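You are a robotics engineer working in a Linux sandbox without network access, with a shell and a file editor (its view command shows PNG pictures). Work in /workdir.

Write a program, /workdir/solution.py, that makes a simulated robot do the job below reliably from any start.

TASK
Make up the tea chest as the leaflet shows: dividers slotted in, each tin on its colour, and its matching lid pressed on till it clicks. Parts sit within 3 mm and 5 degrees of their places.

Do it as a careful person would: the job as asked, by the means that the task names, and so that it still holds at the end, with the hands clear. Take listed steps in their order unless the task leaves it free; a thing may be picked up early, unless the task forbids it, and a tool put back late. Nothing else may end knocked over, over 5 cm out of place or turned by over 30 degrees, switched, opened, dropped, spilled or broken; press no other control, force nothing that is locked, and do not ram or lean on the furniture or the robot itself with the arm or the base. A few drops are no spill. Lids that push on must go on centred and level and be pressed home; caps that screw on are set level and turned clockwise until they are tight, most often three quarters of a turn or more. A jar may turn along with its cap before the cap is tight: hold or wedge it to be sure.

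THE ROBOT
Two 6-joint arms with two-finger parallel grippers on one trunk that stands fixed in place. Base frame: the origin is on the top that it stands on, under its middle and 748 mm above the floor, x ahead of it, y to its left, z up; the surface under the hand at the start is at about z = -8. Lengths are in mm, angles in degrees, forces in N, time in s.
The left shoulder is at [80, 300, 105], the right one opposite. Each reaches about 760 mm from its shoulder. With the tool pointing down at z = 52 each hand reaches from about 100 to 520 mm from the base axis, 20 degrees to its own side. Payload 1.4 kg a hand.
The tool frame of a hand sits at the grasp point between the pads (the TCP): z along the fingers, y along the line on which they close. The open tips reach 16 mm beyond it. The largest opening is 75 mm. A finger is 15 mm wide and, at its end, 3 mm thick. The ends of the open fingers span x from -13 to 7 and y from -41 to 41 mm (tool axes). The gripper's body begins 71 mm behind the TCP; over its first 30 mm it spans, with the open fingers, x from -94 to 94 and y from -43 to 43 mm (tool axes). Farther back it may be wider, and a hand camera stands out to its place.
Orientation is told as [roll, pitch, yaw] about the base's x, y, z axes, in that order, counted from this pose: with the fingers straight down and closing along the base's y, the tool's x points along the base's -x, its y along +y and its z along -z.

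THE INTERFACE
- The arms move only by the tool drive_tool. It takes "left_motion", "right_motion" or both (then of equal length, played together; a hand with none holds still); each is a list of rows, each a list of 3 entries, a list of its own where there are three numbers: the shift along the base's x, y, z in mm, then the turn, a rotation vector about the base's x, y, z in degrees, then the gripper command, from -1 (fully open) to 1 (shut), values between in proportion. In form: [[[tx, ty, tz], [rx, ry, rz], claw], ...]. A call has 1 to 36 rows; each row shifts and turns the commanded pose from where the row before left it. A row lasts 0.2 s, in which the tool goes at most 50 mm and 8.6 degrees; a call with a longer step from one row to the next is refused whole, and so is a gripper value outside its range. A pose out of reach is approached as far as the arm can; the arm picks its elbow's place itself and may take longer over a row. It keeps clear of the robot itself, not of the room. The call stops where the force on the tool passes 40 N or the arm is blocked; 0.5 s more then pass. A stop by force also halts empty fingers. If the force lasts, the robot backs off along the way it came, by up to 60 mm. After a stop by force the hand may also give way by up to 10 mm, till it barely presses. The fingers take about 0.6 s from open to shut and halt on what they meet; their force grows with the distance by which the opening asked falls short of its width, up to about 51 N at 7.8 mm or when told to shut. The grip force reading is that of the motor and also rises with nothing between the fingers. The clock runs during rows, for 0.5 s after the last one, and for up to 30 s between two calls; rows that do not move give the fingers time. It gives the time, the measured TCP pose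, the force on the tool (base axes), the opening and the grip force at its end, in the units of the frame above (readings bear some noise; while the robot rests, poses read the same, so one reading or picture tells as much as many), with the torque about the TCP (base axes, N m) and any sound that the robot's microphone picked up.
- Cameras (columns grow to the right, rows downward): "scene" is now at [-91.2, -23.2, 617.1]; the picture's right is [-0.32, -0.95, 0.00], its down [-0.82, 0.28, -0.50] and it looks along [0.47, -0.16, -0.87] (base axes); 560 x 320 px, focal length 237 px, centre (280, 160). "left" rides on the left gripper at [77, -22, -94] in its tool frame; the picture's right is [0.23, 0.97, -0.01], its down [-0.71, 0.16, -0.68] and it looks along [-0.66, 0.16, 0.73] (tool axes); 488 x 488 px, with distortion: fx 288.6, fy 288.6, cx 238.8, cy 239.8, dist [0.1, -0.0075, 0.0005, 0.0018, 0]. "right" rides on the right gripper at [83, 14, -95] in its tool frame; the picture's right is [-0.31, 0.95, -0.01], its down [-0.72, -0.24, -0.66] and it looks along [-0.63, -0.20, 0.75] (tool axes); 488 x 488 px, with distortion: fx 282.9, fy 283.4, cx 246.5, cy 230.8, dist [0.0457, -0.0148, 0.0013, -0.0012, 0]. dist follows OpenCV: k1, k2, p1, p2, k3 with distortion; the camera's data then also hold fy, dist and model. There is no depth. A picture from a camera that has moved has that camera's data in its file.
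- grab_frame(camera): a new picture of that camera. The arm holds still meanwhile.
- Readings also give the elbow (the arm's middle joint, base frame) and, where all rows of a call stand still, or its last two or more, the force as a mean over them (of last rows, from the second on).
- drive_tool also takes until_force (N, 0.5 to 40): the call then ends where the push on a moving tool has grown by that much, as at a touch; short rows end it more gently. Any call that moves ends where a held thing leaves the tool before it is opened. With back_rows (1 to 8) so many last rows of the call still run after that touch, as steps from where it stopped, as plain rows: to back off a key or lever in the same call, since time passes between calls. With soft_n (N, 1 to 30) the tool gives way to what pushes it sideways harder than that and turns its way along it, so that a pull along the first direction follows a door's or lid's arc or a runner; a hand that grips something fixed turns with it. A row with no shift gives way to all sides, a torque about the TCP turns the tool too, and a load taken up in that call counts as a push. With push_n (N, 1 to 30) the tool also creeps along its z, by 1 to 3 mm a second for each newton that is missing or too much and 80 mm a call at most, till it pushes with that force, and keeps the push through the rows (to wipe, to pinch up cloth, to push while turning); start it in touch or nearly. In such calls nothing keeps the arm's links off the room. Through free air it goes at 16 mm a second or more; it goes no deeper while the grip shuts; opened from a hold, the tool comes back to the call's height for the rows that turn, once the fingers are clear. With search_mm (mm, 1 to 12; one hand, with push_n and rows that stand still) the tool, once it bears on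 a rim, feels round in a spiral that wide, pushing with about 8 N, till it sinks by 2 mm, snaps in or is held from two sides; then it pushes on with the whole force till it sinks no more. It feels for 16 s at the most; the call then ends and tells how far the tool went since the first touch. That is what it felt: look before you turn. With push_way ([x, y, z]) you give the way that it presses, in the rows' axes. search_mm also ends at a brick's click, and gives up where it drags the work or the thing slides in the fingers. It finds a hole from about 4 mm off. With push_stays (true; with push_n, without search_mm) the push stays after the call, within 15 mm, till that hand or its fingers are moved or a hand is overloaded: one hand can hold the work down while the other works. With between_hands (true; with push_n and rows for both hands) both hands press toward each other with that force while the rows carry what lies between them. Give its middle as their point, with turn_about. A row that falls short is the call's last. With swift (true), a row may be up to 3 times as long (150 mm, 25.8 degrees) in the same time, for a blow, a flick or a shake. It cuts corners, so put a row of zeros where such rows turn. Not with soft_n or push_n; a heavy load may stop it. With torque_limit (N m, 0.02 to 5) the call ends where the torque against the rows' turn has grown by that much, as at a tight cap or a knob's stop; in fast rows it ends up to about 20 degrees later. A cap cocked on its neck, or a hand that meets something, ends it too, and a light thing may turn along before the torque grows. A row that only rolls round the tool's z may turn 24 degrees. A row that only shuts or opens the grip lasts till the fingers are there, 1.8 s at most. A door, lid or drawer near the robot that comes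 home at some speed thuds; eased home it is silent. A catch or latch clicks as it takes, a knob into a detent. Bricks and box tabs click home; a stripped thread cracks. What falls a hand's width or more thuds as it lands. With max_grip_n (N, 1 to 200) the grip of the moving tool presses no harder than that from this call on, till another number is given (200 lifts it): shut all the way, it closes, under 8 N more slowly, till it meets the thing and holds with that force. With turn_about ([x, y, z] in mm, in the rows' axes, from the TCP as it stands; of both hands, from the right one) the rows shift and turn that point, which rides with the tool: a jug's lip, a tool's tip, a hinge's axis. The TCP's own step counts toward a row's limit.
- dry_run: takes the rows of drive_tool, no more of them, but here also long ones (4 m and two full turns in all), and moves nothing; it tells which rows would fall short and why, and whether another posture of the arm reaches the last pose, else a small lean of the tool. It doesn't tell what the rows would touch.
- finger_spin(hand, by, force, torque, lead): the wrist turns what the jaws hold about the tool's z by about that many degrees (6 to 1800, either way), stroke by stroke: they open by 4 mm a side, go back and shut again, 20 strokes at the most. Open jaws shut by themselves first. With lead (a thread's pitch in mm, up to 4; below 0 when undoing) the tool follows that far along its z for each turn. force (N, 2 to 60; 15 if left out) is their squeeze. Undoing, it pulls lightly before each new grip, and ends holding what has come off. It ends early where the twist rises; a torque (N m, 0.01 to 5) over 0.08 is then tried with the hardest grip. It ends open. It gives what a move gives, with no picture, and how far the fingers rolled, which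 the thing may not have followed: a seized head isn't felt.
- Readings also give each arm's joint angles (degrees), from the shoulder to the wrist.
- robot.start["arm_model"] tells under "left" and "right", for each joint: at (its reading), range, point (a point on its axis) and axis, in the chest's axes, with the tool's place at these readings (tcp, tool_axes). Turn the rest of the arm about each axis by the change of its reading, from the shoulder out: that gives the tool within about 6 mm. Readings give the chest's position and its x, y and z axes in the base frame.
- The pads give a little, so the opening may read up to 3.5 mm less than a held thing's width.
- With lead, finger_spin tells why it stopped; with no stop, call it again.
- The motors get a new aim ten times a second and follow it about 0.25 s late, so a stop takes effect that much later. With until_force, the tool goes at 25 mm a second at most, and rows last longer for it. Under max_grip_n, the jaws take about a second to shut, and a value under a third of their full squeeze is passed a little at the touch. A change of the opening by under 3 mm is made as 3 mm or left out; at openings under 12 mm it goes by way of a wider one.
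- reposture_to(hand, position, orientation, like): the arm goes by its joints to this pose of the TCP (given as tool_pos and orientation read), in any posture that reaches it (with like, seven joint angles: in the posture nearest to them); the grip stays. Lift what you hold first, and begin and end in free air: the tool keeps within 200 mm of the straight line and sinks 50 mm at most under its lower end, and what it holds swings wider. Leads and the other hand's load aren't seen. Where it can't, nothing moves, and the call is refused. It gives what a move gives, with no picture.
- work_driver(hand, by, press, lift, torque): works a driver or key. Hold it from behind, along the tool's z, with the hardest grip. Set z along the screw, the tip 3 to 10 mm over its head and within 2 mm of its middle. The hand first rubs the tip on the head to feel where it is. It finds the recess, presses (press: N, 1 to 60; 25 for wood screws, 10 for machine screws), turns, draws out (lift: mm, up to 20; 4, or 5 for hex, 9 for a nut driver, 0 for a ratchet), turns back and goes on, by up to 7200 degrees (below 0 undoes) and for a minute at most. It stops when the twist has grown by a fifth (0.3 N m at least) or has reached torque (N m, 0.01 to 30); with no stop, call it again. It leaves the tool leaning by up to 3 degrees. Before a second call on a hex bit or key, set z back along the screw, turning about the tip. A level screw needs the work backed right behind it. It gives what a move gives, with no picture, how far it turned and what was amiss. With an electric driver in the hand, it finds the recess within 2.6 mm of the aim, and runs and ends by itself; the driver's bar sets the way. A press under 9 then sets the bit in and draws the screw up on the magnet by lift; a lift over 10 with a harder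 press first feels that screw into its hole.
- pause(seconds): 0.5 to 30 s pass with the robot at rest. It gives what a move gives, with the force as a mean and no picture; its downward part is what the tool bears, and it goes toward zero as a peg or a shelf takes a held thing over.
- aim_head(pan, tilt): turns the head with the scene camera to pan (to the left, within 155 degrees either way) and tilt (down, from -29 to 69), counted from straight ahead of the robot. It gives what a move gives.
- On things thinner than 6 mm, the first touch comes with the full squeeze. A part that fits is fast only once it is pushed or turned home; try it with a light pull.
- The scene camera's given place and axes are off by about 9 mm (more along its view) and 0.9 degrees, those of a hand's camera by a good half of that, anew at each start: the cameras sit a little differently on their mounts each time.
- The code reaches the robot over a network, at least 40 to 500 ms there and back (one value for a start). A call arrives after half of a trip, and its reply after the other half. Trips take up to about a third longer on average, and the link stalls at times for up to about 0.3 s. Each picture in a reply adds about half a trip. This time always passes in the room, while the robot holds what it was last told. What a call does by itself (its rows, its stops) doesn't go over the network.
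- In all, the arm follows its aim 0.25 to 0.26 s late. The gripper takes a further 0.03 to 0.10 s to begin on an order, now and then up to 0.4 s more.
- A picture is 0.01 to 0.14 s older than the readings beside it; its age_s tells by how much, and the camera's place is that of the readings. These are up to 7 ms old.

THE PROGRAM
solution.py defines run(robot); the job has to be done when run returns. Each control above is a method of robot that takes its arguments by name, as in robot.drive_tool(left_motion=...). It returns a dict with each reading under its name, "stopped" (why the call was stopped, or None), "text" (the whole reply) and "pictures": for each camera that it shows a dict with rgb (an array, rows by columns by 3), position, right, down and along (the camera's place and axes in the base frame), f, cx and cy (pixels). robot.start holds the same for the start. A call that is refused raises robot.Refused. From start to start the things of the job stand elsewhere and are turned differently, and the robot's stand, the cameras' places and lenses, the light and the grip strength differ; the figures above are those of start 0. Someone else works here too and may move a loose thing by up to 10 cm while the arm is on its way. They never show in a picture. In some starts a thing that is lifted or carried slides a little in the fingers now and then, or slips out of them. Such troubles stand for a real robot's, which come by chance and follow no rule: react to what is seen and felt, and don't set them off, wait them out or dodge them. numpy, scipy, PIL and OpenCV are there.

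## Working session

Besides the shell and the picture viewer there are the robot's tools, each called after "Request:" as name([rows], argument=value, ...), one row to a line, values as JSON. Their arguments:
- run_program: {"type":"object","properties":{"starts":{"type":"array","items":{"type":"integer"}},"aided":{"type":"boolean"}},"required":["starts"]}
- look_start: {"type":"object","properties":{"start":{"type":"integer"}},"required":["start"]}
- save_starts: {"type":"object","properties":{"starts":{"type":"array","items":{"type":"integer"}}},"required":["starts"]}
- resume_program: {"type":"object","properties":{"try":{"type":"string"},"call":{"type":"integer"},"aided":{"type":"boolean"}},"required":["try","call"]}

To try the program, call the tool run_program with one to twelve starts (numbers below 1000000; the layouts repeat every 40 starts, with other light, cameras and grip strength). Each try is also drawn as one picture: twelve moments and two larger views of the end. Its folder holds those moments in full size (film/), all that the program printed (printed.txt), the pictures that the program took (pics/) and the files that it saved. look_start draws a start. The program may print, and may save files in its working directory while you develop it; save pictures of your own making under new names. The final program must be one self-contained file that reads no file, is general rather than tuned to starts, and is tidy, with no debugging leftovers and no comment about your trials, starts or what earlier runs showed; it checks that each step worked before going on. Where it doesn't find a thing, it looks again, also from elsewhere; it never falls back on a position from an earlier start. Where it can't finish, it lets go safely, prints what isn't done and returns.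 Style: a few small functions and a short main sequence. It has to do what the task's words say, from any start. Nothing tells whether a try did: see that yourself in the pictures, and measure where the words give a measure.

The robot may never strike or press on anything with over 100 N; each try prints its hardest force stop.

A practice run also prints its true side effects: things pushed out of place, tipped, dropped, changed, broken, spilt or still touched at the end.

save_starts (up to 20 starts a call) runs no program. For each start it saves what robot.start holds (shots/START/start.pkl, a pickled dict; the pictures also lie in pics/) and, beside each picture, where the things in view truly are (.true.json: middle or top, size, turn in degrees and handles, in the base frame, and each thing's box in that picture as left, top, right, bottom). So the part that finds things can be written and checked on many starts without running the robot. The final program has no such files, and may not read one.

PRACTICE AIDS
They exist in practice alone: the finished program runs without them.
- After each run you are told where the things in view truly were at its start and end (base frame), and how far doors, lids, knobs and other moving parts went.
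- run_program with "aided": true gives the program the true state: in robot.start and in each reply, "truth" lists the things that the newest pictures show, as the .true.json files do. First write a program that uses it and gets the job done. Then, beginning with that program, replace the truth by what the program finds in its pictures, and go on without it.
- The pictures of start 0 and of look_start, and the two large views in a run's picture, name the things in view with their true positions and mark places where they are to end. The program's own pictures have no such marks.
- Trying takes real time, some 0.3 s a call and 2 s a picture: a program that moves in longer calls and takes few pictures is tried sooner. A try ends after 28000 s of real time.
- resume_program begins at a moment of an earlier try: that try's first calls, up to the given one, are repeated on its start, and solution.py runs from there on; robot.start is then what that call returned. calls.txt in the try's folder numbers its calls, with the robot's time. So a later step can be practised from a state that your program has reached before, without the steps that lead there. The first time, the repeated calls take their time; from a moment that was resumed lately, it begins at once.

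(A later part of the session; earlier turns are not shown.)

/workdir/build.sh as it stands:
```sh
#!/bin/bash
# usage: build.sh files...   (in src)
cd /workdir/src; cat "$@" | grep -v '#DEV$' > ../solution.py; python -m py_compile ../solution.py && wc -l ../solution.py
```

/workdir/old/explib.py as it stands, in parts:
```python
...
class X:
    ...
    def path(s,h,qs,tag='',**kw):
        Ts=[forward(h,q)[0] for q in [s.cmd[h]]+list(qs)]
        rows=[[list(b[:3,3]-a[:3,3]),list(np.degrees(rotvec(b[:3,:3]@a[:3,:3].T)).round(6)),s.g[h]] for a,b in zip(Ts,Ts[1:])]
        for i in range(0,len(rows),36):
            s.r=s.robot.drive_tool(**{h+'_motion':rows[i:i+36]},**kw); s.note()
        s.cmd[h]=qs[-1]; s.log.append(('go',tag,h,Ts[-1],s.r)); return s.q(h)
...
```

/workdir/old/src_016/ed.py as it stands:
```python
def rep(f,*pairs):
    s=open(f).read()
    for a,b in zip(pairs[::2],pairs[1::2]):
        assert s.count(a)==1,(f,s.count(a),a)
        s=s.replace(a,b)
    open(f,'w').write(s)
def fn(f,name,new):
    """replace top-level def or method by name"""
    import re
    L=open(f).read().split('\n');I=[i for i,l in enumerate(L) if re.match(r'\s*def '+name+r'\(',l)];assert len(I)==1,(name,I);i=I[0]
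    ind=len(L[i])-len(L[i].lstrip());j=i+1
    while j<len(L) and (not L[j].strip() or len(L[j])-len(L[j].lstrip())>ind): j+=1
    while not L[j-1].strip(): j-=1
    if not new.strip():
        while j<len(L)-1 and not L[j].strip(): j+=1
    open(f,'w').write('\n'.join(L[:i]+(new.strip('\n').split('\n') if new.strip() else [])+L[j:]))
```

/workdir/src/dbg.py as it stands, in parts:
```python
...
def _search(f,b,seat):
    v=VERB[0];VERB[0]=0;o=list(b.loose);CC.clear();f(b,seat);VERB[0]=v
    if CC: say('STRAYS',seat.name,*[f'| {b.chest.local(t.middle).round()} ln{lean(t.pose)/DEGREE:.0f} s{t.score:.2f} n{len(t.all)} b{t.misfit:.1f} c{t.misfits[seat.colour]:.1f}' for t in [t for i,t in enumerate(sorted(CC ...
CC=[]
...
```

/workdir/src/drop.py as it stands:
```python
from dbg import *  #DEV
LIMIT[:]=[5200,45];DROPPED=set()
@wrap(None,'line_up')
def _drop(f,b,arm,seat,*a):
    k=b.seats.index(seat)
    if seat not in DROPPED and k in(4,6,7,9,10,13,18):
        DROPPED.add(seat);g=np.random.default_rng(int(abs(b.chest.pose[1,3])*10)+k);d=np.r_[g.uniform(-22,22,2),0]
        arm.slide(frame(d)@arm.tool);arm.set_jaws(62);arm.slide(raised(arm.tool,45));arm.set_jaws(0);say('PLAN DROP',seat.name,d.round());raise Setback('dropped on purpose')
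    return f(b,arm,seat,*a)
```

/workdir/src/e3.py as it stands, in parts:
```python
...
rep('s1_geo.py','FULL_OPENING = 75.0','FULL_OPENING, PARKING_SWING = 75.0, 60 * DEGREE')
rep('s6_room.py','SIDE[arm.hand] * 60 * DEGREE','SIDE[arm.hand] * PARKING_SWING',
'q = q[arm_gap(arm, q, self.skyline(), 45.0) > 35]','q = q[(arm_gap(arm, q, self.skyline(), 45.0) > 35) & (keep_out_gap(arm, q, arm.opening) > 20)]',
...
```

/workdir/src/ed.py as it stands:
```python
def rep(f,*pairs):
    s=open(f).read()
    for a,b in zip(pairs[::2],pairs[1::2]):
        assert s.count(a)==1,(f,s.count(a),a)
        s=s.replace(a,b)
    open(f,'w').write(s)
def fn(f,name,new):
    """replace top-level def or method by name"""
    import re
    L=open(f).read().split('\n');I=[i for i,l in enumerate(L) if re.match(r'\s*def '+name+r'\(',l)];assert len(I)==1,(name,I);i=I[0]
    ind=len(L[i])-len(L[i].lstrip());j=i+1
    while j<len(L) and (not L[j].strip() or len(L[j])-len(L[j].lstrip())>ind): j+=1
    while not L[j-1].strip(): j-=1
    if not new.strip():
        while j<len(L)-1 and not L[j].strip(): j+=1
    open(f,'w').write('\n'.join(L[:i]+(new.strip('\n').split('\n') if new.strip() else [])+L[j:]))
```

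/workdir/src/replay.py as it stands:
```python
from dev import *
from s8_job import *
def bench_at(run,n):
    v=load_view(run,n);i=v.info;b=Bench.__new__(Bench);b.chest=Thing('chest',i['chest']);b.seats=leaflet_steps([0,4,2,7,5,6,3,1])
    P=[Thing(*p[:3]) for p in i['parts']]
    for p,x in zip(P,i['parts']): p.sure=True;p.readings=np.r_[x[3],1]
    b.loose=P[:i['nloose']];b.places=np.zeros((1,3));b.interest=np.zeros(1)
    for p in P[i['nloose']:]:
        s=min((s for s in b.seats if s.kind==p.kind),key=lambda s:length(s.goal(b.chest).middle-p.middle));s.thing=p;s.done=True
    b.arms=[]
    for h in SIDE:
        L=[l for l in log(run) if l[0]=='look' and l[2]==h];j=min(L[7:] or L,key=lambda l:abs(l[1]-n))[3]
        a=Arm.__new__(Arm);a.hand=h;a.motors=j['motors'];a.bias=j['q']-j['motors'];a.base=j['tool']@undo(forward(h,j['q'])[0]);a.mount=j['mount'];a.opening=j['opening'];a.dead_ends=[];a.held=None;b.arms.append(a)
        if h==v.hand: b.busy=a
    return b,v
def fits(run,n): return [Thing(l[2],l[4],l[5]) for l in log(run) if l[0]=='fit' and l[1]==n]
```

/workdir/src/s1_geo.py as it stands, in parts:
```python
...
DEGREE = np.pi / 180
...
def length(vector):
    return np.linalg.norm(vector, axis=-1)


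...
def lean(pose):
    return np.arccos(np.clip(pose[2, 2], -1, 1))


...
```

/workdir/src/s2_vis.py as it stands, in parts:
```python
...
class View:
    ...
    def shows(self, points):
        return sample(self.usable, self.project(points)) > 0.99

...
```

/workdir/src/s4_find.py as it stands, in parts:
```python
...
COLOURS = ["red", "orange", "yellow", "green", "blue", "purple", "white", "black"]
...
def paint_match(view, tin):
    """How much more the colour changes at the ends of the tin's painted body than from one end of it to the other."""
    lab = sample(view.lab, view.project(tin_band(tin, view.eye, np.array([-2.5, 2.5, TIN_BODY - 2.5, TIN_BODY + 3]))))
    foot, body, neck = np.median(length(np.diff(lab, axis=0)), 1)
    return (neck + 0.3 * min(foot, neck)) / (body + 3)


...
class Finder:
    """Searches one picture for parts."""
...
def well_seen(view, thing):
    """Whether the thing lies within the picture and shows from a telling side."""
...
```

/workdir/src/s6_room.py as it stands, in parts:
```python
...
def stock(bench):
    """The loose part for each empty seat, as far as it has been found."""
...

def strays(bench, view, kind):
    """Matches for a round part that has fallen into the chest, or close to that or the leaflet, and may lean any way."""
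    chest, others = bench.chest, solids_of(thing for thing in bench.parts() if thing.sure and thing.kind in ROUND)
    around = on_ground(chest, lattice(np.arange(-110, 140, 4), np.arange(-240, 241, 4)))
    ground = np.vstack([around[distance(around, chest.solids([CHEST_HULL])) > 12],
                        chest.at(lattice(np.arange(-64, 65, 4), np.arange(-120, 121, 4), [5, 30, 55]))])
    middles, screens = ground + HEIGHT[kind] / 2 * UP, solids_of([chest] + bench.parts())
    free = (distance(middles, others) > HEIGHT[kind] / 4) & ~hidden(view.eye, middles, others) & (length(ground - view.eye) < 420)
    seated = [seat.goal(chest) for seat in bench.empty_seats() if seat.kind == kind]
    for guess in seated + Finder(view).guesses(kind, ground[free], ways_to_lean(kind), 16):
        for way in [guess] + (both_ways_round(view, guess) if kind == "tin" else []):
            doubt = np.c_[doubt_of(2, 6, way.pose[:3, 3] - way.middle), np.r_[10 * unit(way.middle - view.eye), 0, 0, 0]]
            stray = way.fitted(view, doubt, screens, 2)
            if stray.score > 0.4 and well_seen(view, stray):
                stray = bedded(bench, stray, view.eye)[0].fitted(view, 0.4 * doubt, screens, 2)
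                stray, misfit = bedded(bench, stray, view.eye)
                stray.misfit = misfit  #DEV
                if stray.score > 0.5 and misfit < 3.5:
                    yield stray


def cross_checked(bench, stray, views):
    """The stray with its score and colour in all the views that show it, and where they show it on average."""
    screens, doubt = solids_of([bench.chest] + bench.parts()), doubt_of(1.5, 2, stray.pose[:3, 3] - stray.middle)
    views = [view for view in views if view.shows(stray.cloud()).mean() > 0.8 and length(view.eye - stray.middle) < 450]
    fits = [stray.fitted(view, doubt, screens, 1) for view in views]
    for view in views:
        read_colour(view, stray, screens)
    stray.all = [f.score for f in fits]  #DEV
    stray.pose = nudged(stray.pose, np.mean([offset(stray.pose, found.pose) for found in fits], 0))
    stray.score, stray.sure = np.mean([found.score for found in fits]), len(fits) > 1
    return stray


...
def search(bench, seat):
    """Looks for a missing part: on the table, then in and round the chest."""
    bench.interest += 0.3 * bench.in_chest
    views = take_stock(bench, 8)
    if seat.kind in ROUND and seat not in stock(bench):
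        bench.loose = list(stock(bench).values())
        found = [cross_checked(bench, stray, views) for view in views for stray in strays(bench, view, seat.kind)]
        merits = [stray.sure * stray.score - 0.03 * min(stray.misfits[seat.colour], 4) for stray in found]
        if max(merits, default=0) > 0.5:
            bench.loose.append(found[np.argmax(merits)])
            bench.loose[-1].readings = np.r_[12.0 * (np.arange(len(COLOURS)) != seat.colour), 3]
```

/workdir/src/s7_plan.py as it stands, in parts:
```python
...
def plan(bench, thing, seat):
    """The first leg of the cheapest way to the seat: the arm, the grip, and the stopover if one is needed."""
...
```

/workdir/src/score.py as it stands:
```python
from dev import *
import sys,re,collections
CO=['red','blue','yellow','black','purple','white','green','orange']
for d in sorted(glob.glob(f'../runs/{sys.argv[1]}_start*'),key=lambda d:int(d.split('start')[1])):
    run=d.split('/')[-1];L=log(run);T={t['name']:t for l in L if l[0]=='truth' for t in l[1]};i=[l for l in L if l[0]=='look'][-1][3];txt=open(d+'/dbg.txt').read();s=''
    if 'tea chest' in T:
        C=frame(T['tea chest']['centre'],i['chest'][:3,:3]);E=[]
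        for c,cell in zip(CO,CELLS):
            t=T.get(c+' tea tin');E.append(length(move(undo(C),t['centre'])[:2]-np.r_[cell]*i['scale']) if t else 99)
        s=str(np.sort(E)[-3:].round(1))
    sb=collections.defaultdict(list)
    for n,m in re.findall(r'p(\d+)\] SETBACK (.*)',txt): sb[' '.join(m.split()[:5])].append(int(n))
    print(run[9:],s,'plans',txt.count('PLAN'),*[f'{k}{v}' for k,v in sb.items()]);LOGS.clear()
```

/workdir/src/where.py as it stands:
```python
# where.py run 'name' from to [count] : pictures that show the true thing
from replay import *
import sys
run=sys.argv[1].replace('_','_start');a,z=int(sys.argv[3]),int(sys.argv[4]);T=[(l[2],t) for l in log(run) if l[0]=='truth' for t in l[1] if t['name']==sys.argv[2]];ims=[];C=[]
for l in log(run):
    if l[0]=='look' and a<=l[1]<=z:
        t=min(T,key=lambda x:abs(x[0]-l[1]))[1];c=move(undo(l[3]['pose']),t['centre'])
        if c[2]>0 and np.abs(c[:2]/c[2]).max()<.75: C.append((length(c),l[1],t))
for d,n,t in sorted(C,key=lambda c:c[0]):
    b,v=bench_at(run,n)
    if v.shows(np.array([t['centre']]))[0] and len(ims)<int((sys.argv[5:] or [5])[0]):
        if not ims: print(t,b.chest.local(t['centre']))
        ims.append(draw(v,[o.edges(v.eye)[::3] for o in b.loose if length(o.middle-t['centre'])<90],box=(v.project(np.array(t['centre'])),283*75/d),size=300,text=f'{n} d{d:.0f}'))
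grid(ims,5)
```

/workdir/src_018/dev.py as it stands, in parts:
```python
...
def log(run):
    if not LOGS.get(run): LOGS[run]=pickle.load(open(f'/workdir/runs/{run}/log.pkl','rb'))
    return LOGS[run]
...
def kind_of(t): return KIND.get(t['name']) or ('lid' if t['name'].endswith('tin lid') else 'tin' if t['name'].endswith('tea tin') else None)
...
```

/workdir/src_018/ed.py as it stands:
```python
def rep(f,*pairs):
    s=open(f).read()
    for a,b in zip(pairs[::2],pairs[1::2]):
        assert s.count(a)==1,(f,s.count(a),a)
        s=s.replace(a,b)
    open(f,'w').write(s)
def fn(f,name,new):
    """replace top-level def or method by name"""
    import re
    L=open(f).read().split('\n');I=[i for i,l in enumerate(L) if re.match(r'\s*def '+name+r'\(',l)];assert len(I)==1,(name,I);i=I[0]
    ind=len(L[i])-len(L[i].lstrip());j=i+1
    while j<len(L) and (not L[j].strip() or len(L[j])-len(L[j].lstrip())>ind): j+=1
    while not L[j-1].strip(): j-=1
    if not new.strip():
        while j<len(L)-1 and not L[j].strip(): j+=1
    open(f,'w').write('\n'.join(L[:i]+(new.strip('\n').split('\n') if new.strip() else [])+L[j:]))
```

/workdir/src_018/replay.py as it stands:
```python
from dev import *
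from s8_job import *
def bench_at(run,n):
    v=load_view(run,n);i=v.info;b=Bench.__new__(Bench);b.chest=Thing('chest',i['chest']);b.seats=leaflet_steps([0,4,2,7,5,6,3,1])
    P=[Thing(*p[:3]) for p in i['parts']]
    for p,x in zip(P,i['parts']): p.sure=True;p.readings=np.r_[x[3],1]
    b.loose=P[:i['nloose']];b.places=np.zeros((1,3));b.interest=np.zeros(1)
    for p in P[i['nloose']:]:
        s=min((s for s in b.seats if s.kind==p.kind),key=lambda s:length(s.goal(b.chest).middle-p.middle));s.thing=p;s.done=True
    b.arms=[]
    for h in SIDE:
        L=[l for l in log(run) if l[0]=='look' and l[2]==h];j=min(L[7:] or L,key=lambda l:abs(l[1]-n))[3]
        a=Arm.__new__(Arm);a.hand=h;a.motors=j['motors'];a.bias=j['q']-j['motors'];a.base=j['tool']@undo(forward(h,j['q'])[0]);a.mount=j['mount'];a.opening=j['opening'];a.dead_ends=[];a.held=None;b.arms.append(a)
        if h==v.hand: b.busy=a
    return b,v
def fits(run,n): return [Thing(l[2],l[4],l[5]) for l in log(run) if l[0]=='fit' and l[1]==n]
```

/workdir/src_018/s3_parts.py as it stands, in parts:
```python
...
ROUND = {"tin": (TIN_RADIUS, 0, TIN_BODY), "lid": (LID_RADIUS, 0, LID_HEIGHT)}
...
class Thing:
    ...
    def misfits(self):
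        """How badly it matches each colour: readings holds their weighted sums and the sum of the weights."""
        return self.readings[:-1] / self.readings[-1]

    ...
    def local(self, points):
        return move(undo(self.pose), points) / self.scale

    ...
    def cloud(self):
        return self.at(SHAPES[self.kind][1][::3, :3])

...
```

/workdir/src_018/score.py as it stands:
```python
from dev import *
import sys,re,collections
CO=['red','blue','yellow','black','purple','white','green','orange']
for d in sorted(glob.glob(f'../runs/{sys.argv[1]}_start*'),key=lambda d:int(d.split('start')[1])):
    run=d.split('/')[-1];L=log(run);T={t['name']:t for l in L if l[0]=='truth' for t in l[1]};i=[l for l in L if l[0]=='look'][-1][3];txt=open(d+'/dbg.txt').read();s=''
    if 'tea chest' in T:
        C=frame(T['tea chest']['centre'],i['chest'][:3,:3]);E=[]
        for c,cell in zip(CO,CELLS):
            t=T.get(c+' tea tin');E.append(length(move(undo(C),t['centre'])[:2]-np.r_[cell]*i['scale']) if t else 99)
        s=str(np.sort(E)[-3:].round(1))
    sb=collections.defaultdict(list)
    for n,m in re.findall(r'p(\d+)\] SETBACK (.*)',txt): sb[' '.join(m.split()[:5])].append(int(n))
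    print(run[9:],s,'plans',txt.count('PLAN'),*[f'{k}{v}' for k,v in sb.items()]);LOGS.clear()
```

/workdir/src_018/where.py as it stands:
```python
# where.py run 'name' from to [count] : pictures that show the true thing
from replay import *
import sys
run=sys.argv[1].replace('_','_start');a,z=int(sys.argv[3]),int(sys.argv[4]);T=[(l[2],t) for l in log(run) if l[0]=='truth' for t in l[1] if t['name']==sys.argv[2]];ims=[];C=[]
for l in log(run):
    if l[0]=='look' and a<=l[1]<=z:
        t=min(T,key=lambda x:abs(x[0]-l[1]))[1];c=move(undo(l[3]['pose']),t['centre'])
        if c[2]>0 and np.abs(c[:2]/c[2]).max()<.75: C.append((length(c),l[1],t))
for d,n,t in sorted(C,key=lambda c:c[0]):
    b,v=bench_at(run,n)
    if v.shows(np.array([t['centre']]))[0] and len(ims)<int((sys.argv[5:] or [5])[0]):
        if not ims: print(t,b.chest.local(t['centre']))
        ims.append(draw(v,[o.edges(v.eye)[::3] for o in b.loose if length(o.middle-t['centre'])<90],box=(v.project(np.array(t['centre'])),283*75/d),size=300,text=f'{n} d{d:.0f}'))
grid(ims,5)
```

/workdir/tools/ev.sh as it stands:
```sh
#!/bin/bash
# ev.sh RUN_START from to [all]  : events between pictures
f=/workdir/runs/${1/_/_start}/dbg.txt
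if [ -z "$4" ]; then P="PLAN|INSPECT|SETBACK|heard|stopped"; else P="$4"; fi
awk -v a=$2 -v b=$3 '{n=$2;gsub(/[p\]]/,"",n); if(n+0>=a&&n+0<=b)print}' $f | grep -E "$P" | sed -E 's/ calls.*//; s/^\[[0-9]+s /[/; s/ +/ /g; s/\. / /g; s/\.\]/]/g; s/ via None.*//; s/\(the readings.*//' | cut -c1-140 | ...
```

Request:
run_program(starts=[21,23,24,25,26,27], aided=true)

```text
start 21: the program ran to its end; ended at 679 s after 282 calls; force stops 0; side effects: none; picture: runs/020_start21/film.png
truly, at the start (base frame, mm): long divider middle [349.0, -203.0, 21.0], turned 121.0 degrees; short divider middle [235.0, -106.0, 21.0], turned 121.0 degrees; short divider middle [307.0, -228.0, 21.0], turned 121.0 degrees; short divider middle [380.0, -350.0, 21.0], turned 121.0 degrees; black tea tin middle [326.0, 79.0, 31.0], turned 21.0 degrees; yellow tea tin middle [290.0, -41.0, 31.0], turned 36.0 degrees; blue tea tin middle [343.0, -20.0, 31.0], turned 81.0 degrees; red tea tin middle [95.0, -60.0, 12.0], turned 127.0 degrees; orange tea tin middle [351.0, 209.0, 31.0], turned 153.0 degrees; green tea tin middle [179.0, 173.0, 20.0], turned -11.0 degrees; white tea tin middle [172.0, -2.0, 31.0], turned 53.0 degrees; purple tea tin middle [269.0, 224.0, 20.0], turned 156.0 degrees; black tin lid middle [714.0, -493.0, -3.0], turned -28.0 degrees; yellow tin lid middle [501.0, -412.0, 8.0], turned -39.0 degrees; blue tin lid middle [487.0, -597.0, -3.0], turned -147.0 degrees; red tin lid middle [569.0, -312.0, 8.0], turned 2.0 degrees
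truly, at the end (base frame, mm): long divider middle [451.0, -142.0, 27.0], turned -59.0 degrees; short divider middle [421.0, -92.0, 27.0], turned 31.0 degrees; short divider middle [450.0, -142.0, 27.0], turned -149.0 degrees; short divider middle [481.0, -192.0, 27.0], turned -149.0 degrees; black tea tin middle [326.0, 79.0, 31.0], turned 21.0 degrees; yellow tea tin middle [290.0, -41.0, 31.0], turned 36.0 degrees; blue tea tin middle [343.0, -20.0, 31.0], turned 81.0 degrees; orange tea tin middle [351.0, 209.0, 31.0], turned 153.0 degrees; green tea tin middle [179.0, 173.0, 20.0], turned -11.0 degrees; white tea tin middle [172.0, -2.0, 31.0], turned 53.0 degrees; purple tea tin middle [269.0, 224.0, 20.0], turned 156.0 degrees; yellow tin lid middle [501.0, -412.0, 8.0], turned -39.0 degrees; red tin lid middle [569.0, -312.0, 8.0], turned 2.0 degrees
['run:1921', 'run:1827', 'fill:1805', 'fetch:1722'] AttributeError("'Thing' object has no attribute 'all'")
calls 282 pics 83 real 759 cpu 115 clock 678.6 setbacks 1

start 23: the program ran to its end; ended at 1233 s after 486 calls; force stops 0; side effects: none; picture: runs/020_start23/film.png
truly, at the start (base frame, mm): long divider middle [295.0, 54.0, 29.0], turned 87.0 degrees; short divider middle [254.0, 195.0, 29.0], turned 87.0 degrees; short divider middle [247.0, 56.0, 29.0], turned -118.0 degrees; short divider middle [218.0, -64.0, 29.0], turned 69.0 degrees; black tea tin middle [305.0, 257.0, 38.0], turned -146.0 degrees; yellow tea tin middle [562.0, 353.0, 20.0], turned 90.0 degrees; blue tea tin middle [423.0, 210.0, 38.0], turned -15.0 degrees; red tea tin middle [371.0, 453.0, 28.0], turned -123.0 degrees; orange tea tin middle [270.0, 327.0, 38.0], turned -65.0 degrees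; green tea tin middle [163.0, 178.0, 20.0], turned 88.0 degrees; white tea tin middle [354.0, 316.0, 38.0], turned 14.0 degrees; purple tea tin middle [474.0, 447.0, 28.0], turned -146.0 degrees; black tin lid middle [336.0, -117.0, 16.0], turned 75.0 degrees; yellow tin lid middle [233.0, -300.0, 16.0], turned 51.0 degrees; blue tin lid middle [385.0, -332.0, 13.0], turned 167.0 degrees; red tin lid middle [381.0, -210.0, 16.0], turned -17.0 degrees
truly, at the end (base frame, mm): long divider middle [410.0, 48.0, 34.0], turned 87.0 degrees; short divider middle [413.0, 106.0, 34.0], turned 177.0 degrees; short divider middle [410.0, 48.0, 34.0], turned -3.0 degrees; short divider middle [407.0, -9.0, 34.0], turned -3.0 degrees; black tea tin middle [297.0, 194.0, 38.0], turned -147.0 degrees; red tea tin middle [435.0, -41.0, 44.0], turned 127.0 degrees; black tin lid middle [336.0, -117.0, 16.0], turned 75.0 degrees; yellow tin lid middle [233.0, -300.0, 16.0], turned 51.0 degrees; blue tin lid middle [385.0, -333.0, 13.0], turned 166.0 degrees; red tin lid middle [381.0, -210.0, 16.0], turned -17.0 degrees; orange tin lid middle [349.0, -410.0, 5.0], turned 145.0 degrees; green tin lid middle [453.0, -200.0, 16.0], turned -14.0 degrees; white tin lid middle [468.0, -362.0, 5.0], turned -56.0 degrees; tea chest middle [410.0, 48.0, 29.0], turned -93.0 degrees; tea chest work board middle [358.0, 51.0, 10.0], turned -93.0 degrees; tea chest leaflet middle [633.0, 38.0, 131.0], turned -93.0 degrees
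['run:1921', 'run:1827', 'fill:1805', 'fetch:1722'] AttributeError("'Thing' object has no attribute 'all'")
calls 486 pics 110 real 1304 cpu 150 clock 1232.4 setbacks 3

start 24: the program ran to its end; ended at 566 s after 229 calls; force stops 0; side effects: none; picture: runs/020_start24/film.png
truly, at the start (base frame, mm): long divider middle [276.0, 48.0, 20.0], turned 94.0 degrees; short divider middle [220.0, 180.0, 20.0], turned 94.0 degrees; short divider middle [230.0, 45.0, 20.0], turned -112.0 degrees; short divider middle [252.0, -84.0, 20.0], turned 93.0 degrees; black tea tin middle [429.0, 279.0, 29.0], turned 5.0 degrees; yellow tea tin middle [378.0, 465.0, 19.0], turned -31.0 degrees; blue tea tin middle [245.0, 370.0, 29.0], turned -177.0 degrees; red tea tin middle [379.0, 265.0, 29.0], turned 103.0 degrees; orange tea tin middle [248.0, 288.0, 29.0], turned -88.0 degrees; green tea tin middle [132.0, 426.0, 19.0], turned 14.0 degrees; white tea tin middle [277.0, 197.0, 29.0], turned -91.0 degrees; purple tea tin middle [511.0, 388.0, 11.0], turned 94.0 degrees; black tin lid middle [306.0, -415.0, -3.0], turned 111.0 degrees; yellow tin lid middle [385.0, -171.0, 8.0], turned -171.0 degrees; blue tin lid middle [498.0, -383.0, -3.0], turned 161.0 degrees; red tin lid middle [461.0, -153.0, 8.0], turned 152.0 degrees
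truly, at the end (base frame, mm): yellow tea tin middle [378.0, 465.0, 19.0], turned -31.0 degrees; blue tea tin middle [245.0, 370.0, 29.0], turned -177.0 degrees; orange tea tin middle [248.0, 288.0, 29.0], turned -88.0 degrees; purple tea tin middle [511.0, 388.0, 11.0], turned 94.0 degrees; black tin lid middle [306.0, -415.0, -3.0], turned 111.0 degrees; orange tin lid middle [219.0, -366.0, -3.0], turned -145.0 degrees
['run:1921', 'run:1827', 'fill:1805', 'fetch:1722'] AttributeError("'Thing' object has no attribute 'all'")
calls 229 pics 63 real 600 cpu 77 clock 565.6 setbacks 1

start 25: the program ran to its end; ended at 852 s after 389 calls; force stops 0; side effects: none; picture: runs/020_start25/film.png
truly, at the start (base frame, mm): long divider middle [319.0, 101.0, 22.0], turned 75.0 degrees; short divider middle [308.0, 251.0, 22.0], turned 75.0 degrees; short divider middle [286.0, 115.0, 22.0], turned 74.0 degrees; short divider middle [235.0, -24.0, 22.0], turned 75.0 degrees; black tea tin middle [560.0, 304.0, 32.0], turned 149.0 degrees; yellow tea tin middle [276.0, 293.0, 32.0], turned -98.0 degrees; blue tea tin middle [582.0, 358.0, 32.0], turned 9.0 degrees; red tea tin middle [379.0, 363.0, 32.0], turned 94.0 degrees; orange tea tin middle [460.0, 413.0, 32.0], turned -7.0 degrees; green tea tin middle [292.0, 352.0, 32.0], turned 166.0 degrees; white tea tin middle [473.0, 223.0, 32.0], turned 19.0 degrees; purple tea tin middle [585.0, 483.0, 13.0], turned -20.0 degrees; black tin lid middle [350.0, -310.0, 7.0], turned 141.0 degrees; yellow tin lid middle [180.0, -153.0, 9.0], turned -14.0 degrees; blue tin lid middle [319.0, -120.0, 9.0], turned -123.0 degrees; red tin lid middle [213.0, -219.0, 9.0], turned -151.0 degrees
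truly, at the end (base frame, mm): long divider middle [434.0, 71.0, 28.0], turned -105.0 degrees; short divider middle [418.0, 14.0, 28.0], turned -15.0 degrees; red tea tin middle [439.0, -22.0, 38.0], turned -33.0 degrees; green tea tin middle [292.0, 352.0, 32.0], turned 166.0 degrees; black tin lid middle [350.0, -310.0, 6.0], turned 141.0 degrees; yellow tin lid middle [180.0, -153.0, 9.0], turned -14.0 degrees; blue tin lid middle [319.0, -120.0, 9.0], turned -123.0 degrees; red tin lid middle [213.0, -219.0, 9.0], turned -151.0 degrees; orange tin lid middle [387.0, -212.0, 9.0], turned 24.0 degrees; green tin lid middle [276.0, -236.0, 9.0], turned -17.0 degrees; white tin lid middle [184.0, -349.0, -2.0], turned 113.0 degrees; purple tin lid middle [431.0, -140.0, 9.0], turned -173.0 degrees; tea chest work board middle [382.0, 85.0, 3.0], turned -105.0 degrees; tea chest middle [434.0, 71.0, 22.0], turned -105.0 degrees
['run:1921', 'run:1827', 'fill:1805', 'fetch:1722'] AttributeError("'Thing' object has no attribute 'all'")
calls 389 pics 95 real 965 cpu 114 clock 851.2 setbacks 3

start 26: the program ran to its end; ended at 1007 s after 435 calls; force stops 0; side effects: none; picture: runs/020_start26/film.png
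truly, at the start (base frame, mm): long divider middle [280.0, -104.0, 22.0], turned 103.0 degrees; short divider middle [215.0, 25.0, 22.0], turned 105.0 degrees; short divider middle [251.0, -111.0, 22.0], turned 105.0 degrees; short divider middle [269.0, -236.0, 22.0], turned 106.0 degrees; black tea tin middle [375.0, 308.0, 31.0], turned -35.0 degrees; yellow tea tin middle [344.0, 233.0, 31.0], turned 10.0 degrees; blue tea tin middle [407.0, 98.0, 31.0], turned 114.0 degrees; red tea tin middle [251.0, 160.0, 31.0], turned 157.0 degrees; orange tea tin middle [145.0, 131.0, 31.0], turned -105.0 degrees; green tea tin middle [196.0, -40.0, 31.0], turned 63.0 degrees; white tea tin middle [201.0, 199.0, 31.0], turned -43.0 degrees; purple tea tin middle [272.0, 74.0, 31.0], turned -142.0 degrees; black tin lid middle [559.0, -272.0, 8.0], turned 35.0 degrees; yellow tin lid middle [318.0, -340.0, 8.0], turned 116.0 degrees; red tin lid middle [340.0, -448.0, 8.0], turned -135.0 degrees; orange tin lid middle [461.0, -471.0, 3.0], turned 11.0 degrees
truly, at the end (base frame, mm): long divider middle [411.0, -69.0, 27.0], turned -75.0 degrees; short divider middle [396.0, -13.0, 27.0], turned 15.0 degrees; short divider middle [411.0, -69.0, 27.0], turned 15.0 degrees; black tea tin middle [375.0, 308.0, 31.0], turned -35.0 degrees; yellow tea tin middle [426.0, -33.0, 37.0], turned 16.0 degrees; orange tea tin middle [145.0, 131.0, 31.0], turned -105.0 degrees; green tea tin middle [196.0, -40.0, 31.0], turned 63.0 degrees; white tea tin middle [201.0, 199.0, 31.0], turned -43.0 degrees; purple tea tin middle [272.0, 74.0, 31.0], turned -142.0 degrees; blue tin lid middle [431.0, -552.0, -2.0], turned 56.0 degrees; red tin lid middle [340.0, -448.0, 8.0], turned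 -135.0 degrees; tea chest middle [411.0, -69.0, 22.0], turned -75.0 degrees; tea chest leaflet middle [625.0, -12.0, 124.0], turned -75.0 degrees; tea chest work board middle [360.0, -83.0, 3.0], turned -75.0 degrees
['run:1921', 'run:1827', 'fill:1805', 'fetch:1722'] AttributeError("'Thing' object has no attribute 'all'")
calls 435 pics 114 real 1129 cpu 163 clock 1006.4 setbacks 2

start 27: the program ran to its end; ended at 495 s after 216 calls; force stops 0; side effects: none; picture: runs/020_start27/film.png
truly, at the start (base frame, mm): long divider middle [357.0, -213.0, 25.0], turned 102.0 degrees; short divider middle [256.0, -77.0, 25.0], turned 104.0 degrees; short divider middle [291.0, -215.0, 25.0], turned 104.0 degrees; short divider middle [327.0, -353.0, 25.0], turned 104.0 degrees; black tea tin middle [463.0, 175.0, 35.0], turned -172.0 degrees; yellow tea tin middle [223.0, -102.0, 35.0], turned 139.0 degrees; blue tea tin middle [304.0, 78.0, 35.0], turned -148.0 degrees; red tea tin middle [428.0, 61.0, 35.0], turned -110.0 degrees; orange tea tin middle [243.0, -188.0, 35.0], turned -50.0 degrees; green tea tin middle [163.0, 173.0, 24.0], turned 92.0 degrees; white tea tin middle [184.0, 38.0, 35.0], turned 49.0 degrees; purple tea tin middle [270.0, 170.0, 35.0], turned 174.0 degrees; black tin lid middle [354.0, -618.0, 7.0], turned 79.0 degrees; yellow tin lid middle [402.0, -417.0, 12.0], turned -91.0 degrees; blue tin lid middle [561.0, -621.0, 1.0], turned -128.0 degrees; red tin lid middle [569.0, -334.0, 12.0], turned -77.0 degrees
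truly, at the end (base frame, mm): long divider middle [453.0, -173.0, 31.0], turned -76.0 degrees; short divider middle [439.0, -117.0, 31.0], turned 14.0 degrees; short divider middle [453.0, -173.0, 31.0], turned 14.0 degrees; short divider middle [468.0, -231.0, 31.0], turned -166.0 degrees; yellow tea tin middle [223.0, -102.0, 35.0], turned 139.0 degrees; red tea tin middle [507.0, -252.0, 56.0], turned 150.0 degrees; orange tea tin middle [243.0, -188.0, 35.0], turned -50.0 degrees; white tea tin middle [184.0, 38.0, 35.0], turned 49.0 degrees; black tin lid middle [354.0, -618.0, 7.0], turned 79.0 degrees; yellow tin lid middle [402.0, -417.0, 12.0], turned -91.0 degrees; blue tin lid middle [561.0, -621.0, 1.0], turned -128.0 degrees; red tin lid middle [569.0, -334.0, 12.0], turned -77.0 degrees; orange tin lid middle [590.0, -423.0, 12.0], turned -55.0 degrees; green tin lid middle [445.0, -499.0, 12.0], turned 177.0 degrees; white tin lid middle [578.0, -504.0, 12.0], turned -161.0 degrees; purple tin lid middle [328.0, -504.0, 12.0], turned -44.0 degrees
['run:1921', 'run:1827', 'fill:1805', 'fetch:1722'] AttributeError("'Thing' object has no attribute 'all'")
calls 216 pics 63 real 582 cpu 86 clock 495.1 setbacks 1
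```

```bash
cd /workdir/src; sed -i 's/ n{len(t.all)} b{t.misfit:.1f}/ n{int(t.sure)}/' dbg.py; python3 score.py 020; ../tools/ev.sh 020_23 0 199; ../tools/ev.sh 020_25 0 199;  ../tools/ev.sh 020_26 50 199
```

```text
21 [323.8 382.8 499.8] plans 7 dropped on purpose[75]
23 [241.  296.7 494.1] plans 13 dropped on purpose[62, 101] it is not in its[102]
24 [380.9 411.2 442.3] plans 6 dropped on purpose[55]
25 [250.7 273.1 530.1] plans 11 dropped on purpose[56, 86] it is not in its[87]
26 [271.1 287.4 358.4] plans 11 dropped on purpose[74, 106]
27 [350.6 413.  470.8] plans 6 dropped on purpose[55]
[p31] PLAN long divider long [306 56 29] ln0 s0.75 left tilt 12 x -29
[p38] INSPECT long divider [ 0.09 -0.11 -0 ] ln0.0 s0.69 
[p38] PLAN short divider short [229 -62 27] ln0 s0.75 right tilt 12 x -22
[p45] INSPECT short divider [-0.97 0.26 -0 ] ln0.0 s0.73 
[p45] PLAN short divider short [258 58 28] ln0 s0.75 left tilt 12 x -22
[p52] INSPECT short divider [-0.92 0.17 -0 ] ln0.0 s0.72 
[p52] PLAN short divider short [263 197 28] ln0 s0.74 left tilt 12 x -22
[p59] INSPECT short divider [-0.93 0.01 -0 ] ln0.0 s0.77 
[p59] PLAN red tin red tin [384 460 26] ln1 s0.85 left tilt 27 x 0
[p62] PLAN DROP red tin [-21 -21 0]
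[p62] SETBACK dropped on purpose
[p62] PLAN red tin red tin [173 30 27] ln0 s0.86 right tilt 17 x 0
[p72] INSPECT red tin [-0.02 -0.96 -0 ] ln0.0 s0.78 
[p72] PLAN blue tin blue tin [433 212 36] ln0 s0.78 left tilt 22 x 0
[p83] INSPECT blue tin [-0.42 1.94 -0 ] ln0.0 s0.82 
[p83] PLAN blue tin blue tin [450 22 44] ln0 s0.82 left tilt 22 x 0
[p92] INSPECT blue tin [-0.52 0.45 -0 ] ln0.0 s0.83 
[p92] PLAN yellow tin yellow tin [577 358 15] ln81 s0.78 m1.2 left tilt 105 x 0 via yellow tin [172 33 20] ln90 s0.78 m1.2 1.3s
[p95] PLAN yellow tin yellow tin [170 35 20] ln90 s0.76 m1.3 right tilt -45 x 0 via yellow tin [172 33 27] ln0 s0.76 m1.3 1.3s
[p98] PLAN yellow tin yellow tin [171 35 27] ln0 s0.88 m1.4 left tilt 17 x 0
[p101] PLAN DROP yellow tin [-9 -5 0]
[p101] SETBACK dropped on purpose
[p102] SETBACK it is not in its seat
[p24] PLAN long divider long [313 98 25] ln0 s0.72 left tilt 0 x 30
[p31] INSPECT long divider [-0.07 0.06 -0 ] ln0.0 s0.74 
[p31] PLAN short divider short [222 -31 24] ln16 s0.82 right tilt 12 x -23
[p38] INSPECT short divider [-1.09 0.11 -0 ] ln0.0 s0.75 
[p38] PLAN short divider short [279 112 25] ln0 s0.76 left tilt 12 x -23
[p46] INSPECT short divider [-0.6 0.16 -0 ] ln0.0 s0.80 
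[p46] PLAN short divider short [303 250 25] ln0 s0.70 left tilt 12 x -23
[p53] INSPECT short divider [-0.78 0.28 -0 ] ln0.0 s0.80 
[p53] PLAN red tin red tin [374 360 34] ln0 s0.83 left tilt 22 x 0
[p56] PLAN DROP red tin [-22 -21 0]
[p56] SETBACK dropped on purpose
[p56] PLAN red tin red tin [167 80 24] ln0 s0.84 right tilt 12 x 0
[p67] INSPECT red tin [-0.81 -0.26 -0 ] ln0.0 s0.82 
[p67] PLAN blue tin blue tin [578 352 34] ln0 s0.80 left tilt 27 x 0
[p75] INSPECT blue tin [-2.72 1.41 -0 ] ln0.0 s0.80 
[p75] PLAN blue tin blue tin [446 31 41] ln0 s0.80 left tilt 17 x 0
[p83] INSPECT blue tin [-0.68 0.71 -0 ] ln0.0 s0.79 
[p83] PLAN yellow tin yellow tin [269 293 33] ln1 s0.80 left tilt 17 x 0
[p86] PLAN DROP yellow tin [-12 2 0]
[p86] SETBACK dropped on purpose
[p87] SETBACK it is not in its seat
[p50] INSPECT long divider [ 0.2 -0.77 -0 ] ln0.0 s0.74 
[p50] PLAN short divider short [ 266 -235 25] ln0 s0.78 right tilt 12 x 33
[p57] INSPECT short divider [-0.16 -0.38 -0 ] ln0.0 s0.84 
[p57] PLAN short divider short [ 246 -108 25] ln0 s0.77 right tilt 12 x -23
[p64] INSPECT short divider [-0.48 -0.2 -0 ] ln0.0 s0.82 
[p64] PLAN short divider short [209 28 27] ln0 s0.80 right tilt 12 x -23
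[p71] INSPECT short divider [-0.84 -0.16 -0 ] ln0.0 s0.80 
[p71] PLAN red tin red tin [243 165 35] ln1 s0.83 m1.7 right tilt 22 x 0
[p74] PLAN DROP red tin [ -6 -18 0]
[p74] SETBACK dropped on purpose
[p75] INSPECT red tin [-4.66 4.49 -0 ] ln0.0 s0.80 
[p75] PLAN red tin red tin [ 454 -137 41] ln0 s0.80 m2.4 right tilt 12 x 0
[p85] INSPECT red tin [-0.12 -0.91 -0 ] ln0.0 s0.76 
[p85] PLAN blue tin blue tin [402 106 35] ln1 s0.80 right tilt 27 x 0
[p93] INSPECT blue tin [-1.78 -1.54 -0 ] ln0.0 s0.81 
[p93] PLAN blue tin blue tin [442 -86 41] ln0 s0.81 right tilt 17 x 0
[p103] INSPECT blue tin [-0.72 -0.45 -0 ] ln0.0 s0.79 
[p103] PLAN yellow tin yellow tin [336 243 37] ln1 s0.85 m1.4 left tilt 22 x 0
[p106] PLAN DROP yellow tin [-9 8 0]
[p106] SETBACK dropped on purpose
```

```bash
cd /workdir/src; ../build.sh s[1-9]_*.py dbg.py drop.py; cat > t_search.py <<'EOF'
import sys;sys.path.insert(0,'/workdir');import solution
sys.modules['s8_job']=sys.modules['s3_parts']=solution
from replay import *
from multiprocessing import Pool
def one(a):
    s,n,name=a;run=f'020_start{s}';V=[bench_at(run,k)[1] for k in range(n-7,n+1)];b,_=bench_at(run,n);O=[];solution.say=lambda *a:O.append(' '.join(map(str,a)))
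    T=[t for l in log(run) if l[0]=='truth' for t in l[1] if t['name']==name+' tea tin'][-1];seat=[x for x in b.seats if x.name==name+' tin'][0]
    solution.take_stock=lambda b,n:V;b.in_chest=np.zeros(1);search(b,seat);t=stock(b).get(seat)
    try: t and plan(b,t,seat)
    except Setback: pass
    return f"{s} true {b.chest.local(T['centre']).round()} t{T['tilt']} "+'\n    '.join(O)
if __name__=='__main__':
    with Pool(2) as p: print(*p.map(one,[(21,83,'red'),(23,110,'yellow'),(24,63,'red'),(25,95,'yellow'),(26,114,'yellow'),(27,63,'red')],1),sep='\n')
EOF
export OMP_NUM_THREADS=1; python3 t_search.py
```

```text
1945 ../solution.py
21 true [ 26. -80.  42.] t40 STRAYS red tin | [ 30. -81.  44.] ln39 s0.81 n1 c1.1 | [ 30. -82.  42.] ln144 s0.72 n1 c0.3 | [36. 28. 21.] ln96 s0.62 n1 c4.3
    PLAN red tin red tin [ 524. -196.   55.] ln39 s0.81 right tilt 22 x 0 via None 0.1s
23 true [20. 27. 43.] t58 STRAYS yellow tin | [32. 29. 43.] ln57 s0.76 n1 c0.0 | [30. 28. 39.] ln132 s0.58 n1 c2.9 | [ 21. -42.  75.] ln98 s0.49 n1 c3.1
    PLAN yellow tin yellow tin [457.  78.  58.] ln57 s0.76 left tilt 75 x 0 via yellow tin [291. 492.  20.] ln90 s0.76 1.2s
24 true [ 23. -87.  25.] t0 STRAYS red tin | [ 23. -90.  29.] ln1 s0.84 n1 c0.0 | [  5. -79.  70.] ln134 s0.41 n1 c2.7
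    PLAN red tin red tin [417. -33.  39.] ln1 s0.84 right tilt 17 x 0 via None 0.1s
25 true [39. 29. 40.] t50 STRAYS yellow tin | [36. 23. 43.] ln50 s0.78 n1 c0.0 | [30. 23. 37.] ln137 s0.71 n1 c1.3 | [29. 84. 31.] ln95 s0.63 n1 c4.7
    PLAN yellow tin yellow tin [470.  79.  55.] ln50 s0.78 right tilt 58 x 0 via yellow tin [168.  81.  24.] ln0 s0.78 1.3s
26 true [25. 24. 24.] t0 STRAYS yellow tin | [23. 30. 28.] ln1 s0.83 n1 c0.0 | [23. 30. 33.] ln178 s0.57 n1 c0.8 | [31. 27. 32.] ln84 s0.48 n1 c3.1
    PLAN yellow tin yellow tin [422. -27.  41.] ln1 s0.83 right tilt 17 x 0 via None 0.1s
27 true [ 25. -86.  42.] t60 STRAYS red tin | [ 27. -81.  26.] ln123 s0.42 n1 c2.5 | [ 16. -43.  59.] ln91 s0.41 n1 c3.1 | [  2. -14.  59.] ln105 s0.37 n1 c3.4
```

```bash
cd /workdir/src; export OMP_NUM_THREADS=1; python3 where.py 020_27 'red tea tin' 56 63 5; cat > t_s3.py <<'EOF'
from replay import *
import s6_room
run='020_start27';V=[bench_at(run,k)[1] for k in range(56,64)];b,_=bench_at(run,63);c=np.array([507.,-252,56])
g=Finder.guesses
def G(s,*a):
    r=g(s,*a);print('  guesses',len(r),[(i,int(length(t.middle-c)),int(lean(t.pose)/DEGREE),round(t.score,2)) for i,t in enumerate(r) if length(t.middle-c)<35],r and round(r[-1].score,2));return r
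Finder.guesses=G
for k,v in enumerate(V):
    if v.shows(c[None])[0]:
        print(56+k,[(int(length(t.middle-c)),int(lean(t.pose)/DEGREE),round(t.score,2)) for t in strays(b,v,'tin') if length(t.middle-c)<35])
EOF
python3 t_s3.py | sed 's/np.float64//g'
```

```text
{'name': 'red tea tin', 'centre': [507.0, -252.0, 56.0], 'size': [43.0, 43.0, 59.0], 'yaw': 150.0, 'tilt': 60, 'foot_top_z': [16.0, 96.0]} [ 24.68 -86.31  41.61]
  guesses 16 [(0, 13, 59, (0.8)), (2, 15, 75, (0.75)), (11, 12, 89, (0.67))] 0.65
56 []
  guesses 16 [(0, 16, 59, (0.64)), (1, 14, 59, (0.61)), (7, 14, 89, (0.57)), (8, 14, 89, (0.56))] 0.52
58 [(18, 123, (0.59))]
  guesses 16 [(6, 15, 89, (0.65)), (7, 15, 89, (0.63)), (8, 14, 59, (0.62)), (10, 13, 45, (0.61))] 0.59
61 []
  guesses 16 [] 0.67
63 []
```

View /workdir/pics/m.png

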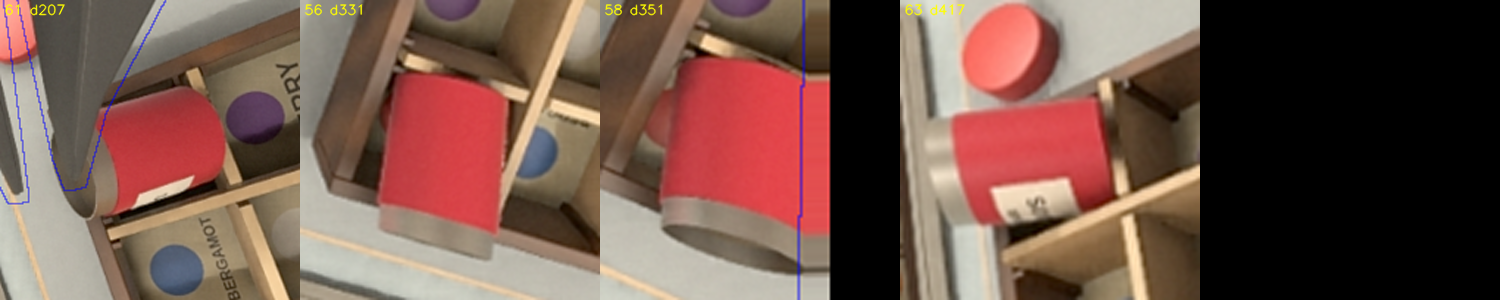

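```bash
cd /workdir/src; export OMP_NUM_THREADS=1; python3 - <<'EOF'
from ed import *
rep('s6_room.py','stray.score > 0.4 and well_seen(view, stray)','stray.score > 0.4 and view.shows(stray.cloud()).mean() > 0.7','misfit < 3.5','misfit < 2.2',
'view.shows(stray.cloud()).mean() > 0.8 and length(view.eye - stray.middle) < 450','view.shows(stray.cloud()).mean() > 0.6 and length(view.eye - stray.middle) < 480',
'0.03 * min(stray','0.04 * min(stray','default=0) > 0.5:','default=0) > 0.52:')
EOF
cat > t_stray.py <<'EOF'
from replay import *
import sys,time,re
from multiprocessing import Pool
def one(a):
    run,name,n=a;ns=range(n-7,n+1);run=run.replace('_','_start');name+=' tea tin'*(' ' not in name)
    T=[(l[2],t) for l in log(run) if l[0]=='truth' for t in l[1] if t['name']==name];kind=kind_of(T[0][1])
    V=[bench_at(run,n)[1] for n in ns];b,_=bench_at(run,ns[-1]);t=min(T,key=lambda x:abs(x[0]-ns[3]))[1];col=COLOURS.index(name.split()[0])
    b.loose=[x for x in b.loose if x.kind in ROUND];t0=time.time();R=[cross_checked(b,s,V) for v in V for s in strays(b,v,kind)];M=lambda s:s.sure*s.score-.04*min(s.misfits[col],4);R.sort(key=lambda r:-M(r))
    f=lambda s:f"| e{length(s.middle-t['centre']):.0f} ln{lean(s.pose)/DEGREE:.0f} M{M(s):.2f} s{s.score:.2f} b{s.misfit:.1f} n{len(s.all)} p{np.mean([min(paint_match(v,s),4) for v in V if v.shows(s.cloud()).mean()>.6]):.1f}"
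    near=[s for s in R if length(s.middle-t['centre'])<18];good=[s for s in near if abs(lean(s.pose)/DEGREE-t['tilt'])<8]
    return f"{run[:4]+run[9:]} t{t['tilt']} {time.time()-t0:.0f}s "+' '.join(f(X[0]) if X else '| -' for X in(good,[s for s in near if s not in good],[s for s in R if s not in near]))
if __name__=='__main__':
    C=[(f'019_{s}','red',n) for s,n in((21,71),(23,71),(24,90),(25,63))]+[('017_6','black',120),('018_12','red',99),('018_12','red',107),('017_0','orange',187)]+[(f'020_{s}',c,n) for s,n,c in [(21,83,'red'),(23,110,'yellow'),(24,63,'red'),(25,95,'yellow'),(26,114,'yellow'),(27,63,'red')]]
    with Pool(2) as p: print(*p.map(one,C,1),sep='\n')
EOF
python3 t_stray.py
```

```text
numpy/_core/fromnumeric.py:3860: RuntimeWarning: Mean of empty slice.
  return _methods._mean(a, axis=axis, dtype=dtype,
numpy/_core/_methods.py:144: RuntimeWarning: invalid value encountered in scalar divide
  ret = ret.dtype.type(ret / rcount)
multiprocessing.pool.RemoteTraceback: 
"""
Traceback (most recent call last):
  File "/workdir/src/t_stray.py", line 8, in one
    b.loose=[x for x in b.loose if x.kind in ROUND];t0=time.time();R=[cross_checked(b,s,V) for v in V for s in strays(b,v,kind)];M=lambda s:s.sure*s.score-.04*min(s.misfits[col],4);R.sort(key=lambda r:-M(r))
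                                                                      ~~~~~~~~~~~~~^^^^^^^
  File "/workdir/src/s6_room.py", line 316, in cross_checked
    stray.pose = nudged(stray.pose, np.mean([offset(stray.pose, found.pose) for found in fits], 0))
                 ~~~~~~^^^^^^^^^^^^^^^^^^^^^^^^^^^^^^^^^^^^^^^^^^^^^^^^^^^^^^^^^^^^^^^^^^^^^^^^^^^^
  File "/workdir/src/s1_geo.py", line 74, in nudged
    return frame(pose[:3, 3] + twist[:3], turn(twist[3:]) @ pose[:3, :3])
                               ~~~~~^^^^
IndexError: invalid index to scalar variable.
"""

The above exception was the direct cause of the following exception:

Traceback (most recent call last):
  File "/workdir/src/t_stray.py", line 14, in <module>
    with Pool(2) as p: print(*p.map(one,C,1),sep='\n')
                              ~~~~~^^^^^^^^^
IndexError: invalid index to scalar variable.
```

```bash
cd /workdir/src; export OMP_NUM_THREADS=1; python3 - <<'EOF'
from ed import *
rep('s6_room.py','stray.score > 0.4 and view.shows(stray.cloud()).mean() > 0.7','stray.score > 0.4 and in_sight(view, stray)','misfit < 2.2','misfit < 2.2 and in_sight(view, stray)',
'view.shows(stray.cloud()).mean() > 0.6 and length(view.eye - stray.middle) < 480','in_sight(view, stray)',
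'def strays(','''def in_sight(view, thing):
    return view.shows(thing.cloud()).mean() > 0.65 and length(view.eye - thing.middle) < 480


def strays(''')
EOF
python3 t_stray.py
```

```text
019_21 t40 69s | e4 ln39 M0.74 s0.81 b0.6 n4 p1.0 | e4 ln140 M0.67 s0.74 b0.7 n4 p0.4 | e168 ln79 M0.38 s0.51 b0.2 n2 p0.2
019_23 t0 46s | e12 ln1 M0.73 s0.84 b1.6 n3 p0.6 | e17 ln48 M0.27 s0.36 b1.2 n3 p0.2 | e19 ln42 M0.42 s0.58 b1.7 n2 p0.2
019_24 t53 98s | e5 ln52 M0.75 s0.83 b0.3 n4 p3.3 | e8 ln128 M0.55 s0.63 b1.9 n4 p4.0 | e174 ln89 M0.44 s0.56 b2.0 n3 p0.3
019_25 t0 48s | e10 ln1 M0.67 s0.83 b0.1 n3 p0.8 | e9 ln168 M0.48 s0.60 b0.5 n3 p0.5 | e69 ln92 M0.43 s0.53 b0.3 n2 p0.9
017_6 t90 43s | e5 ln90 M0.60 s0.63 b0.2 n3 p3.1 | - | e107 ln75 M0.32 s0.42 b0.3 n2 p0.6
018_12 t53 77s | e5 ln52 M0.73 s0.83 b0.1 n2 p2.7 | e8 ln127 M0.53 s0.64 b1.9 n3 p2.3 | e177 ln90 M0.48 s0.58 b1.1 n2 p0.7
018_12 t53 29s | e5 ln52 M-0.14 s0.84 b0.3 n1 p4.0 | e8 ln127 M-0.15 s0.65 b2.0 n1 p4.0 | e74 ln104 M-0.10 s0.49 b2.0 n1 p0.6
017_0 t57 47s | e10 ln56 M0.78 s0.83 b0.3 n4 p3.2 | e12 ln125 M0.63 s0.67 b1.1 n4 p0.2 | e140 ln8 M0.48 s0.57 b1.9 n3 p0.3
020_21 t40 79s | e5 ln39 M0.78 s0.81 b0.1 n2 p2.9 | e5 ln144 M0.72 s0.73 b1.0 n3 p0.3 | e166 ln139 M0.44 s0.56 b1.8 n3 p1.3
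020_23 t58 63s | e12 ln57 M0.69 s0.79 b0.7 n4 p3.9 | e11 ln123 M0.51 s0.60 b0.5 n4 p0.1 | e77 ln91 M0.42 s0.54 b1.9 n3 p1.2
020_24 t0 57s | e5 ln1 M0.69 s0.85 b0.5 n3 p0.5 | - | e56 ln92 M0.45 s0.56 b2.1 n2 p1.3
020_25 t50 68s | e8 ln50 M0.75 s0.79 b1.0 n3 p4.0 | e12 ln137 M0.66 s0.71 b1.4 n3 p3.0 | e85 ln92 M0.38 s0.49 b1.7 n4 p0.7
020_26 t0 89s | e8 ln1 M0.74 s0.84 b1.5 n5 p0.4 | e17 ln171 M0.47 s0.53 b0.5 n5 p0.1 | e63 ln90 M0.33 s0.46 b1.9 n4 p0.6
020_27 t60 74s | e7 ln59 M0.71 s0.81 b0.8 n4 p3.9 | e8 ln128 M0.35 s0.44 b1.2 n4 p0.1 | e188 ln89 M0.46 s0.57 b0.5 n2 p0.6
```

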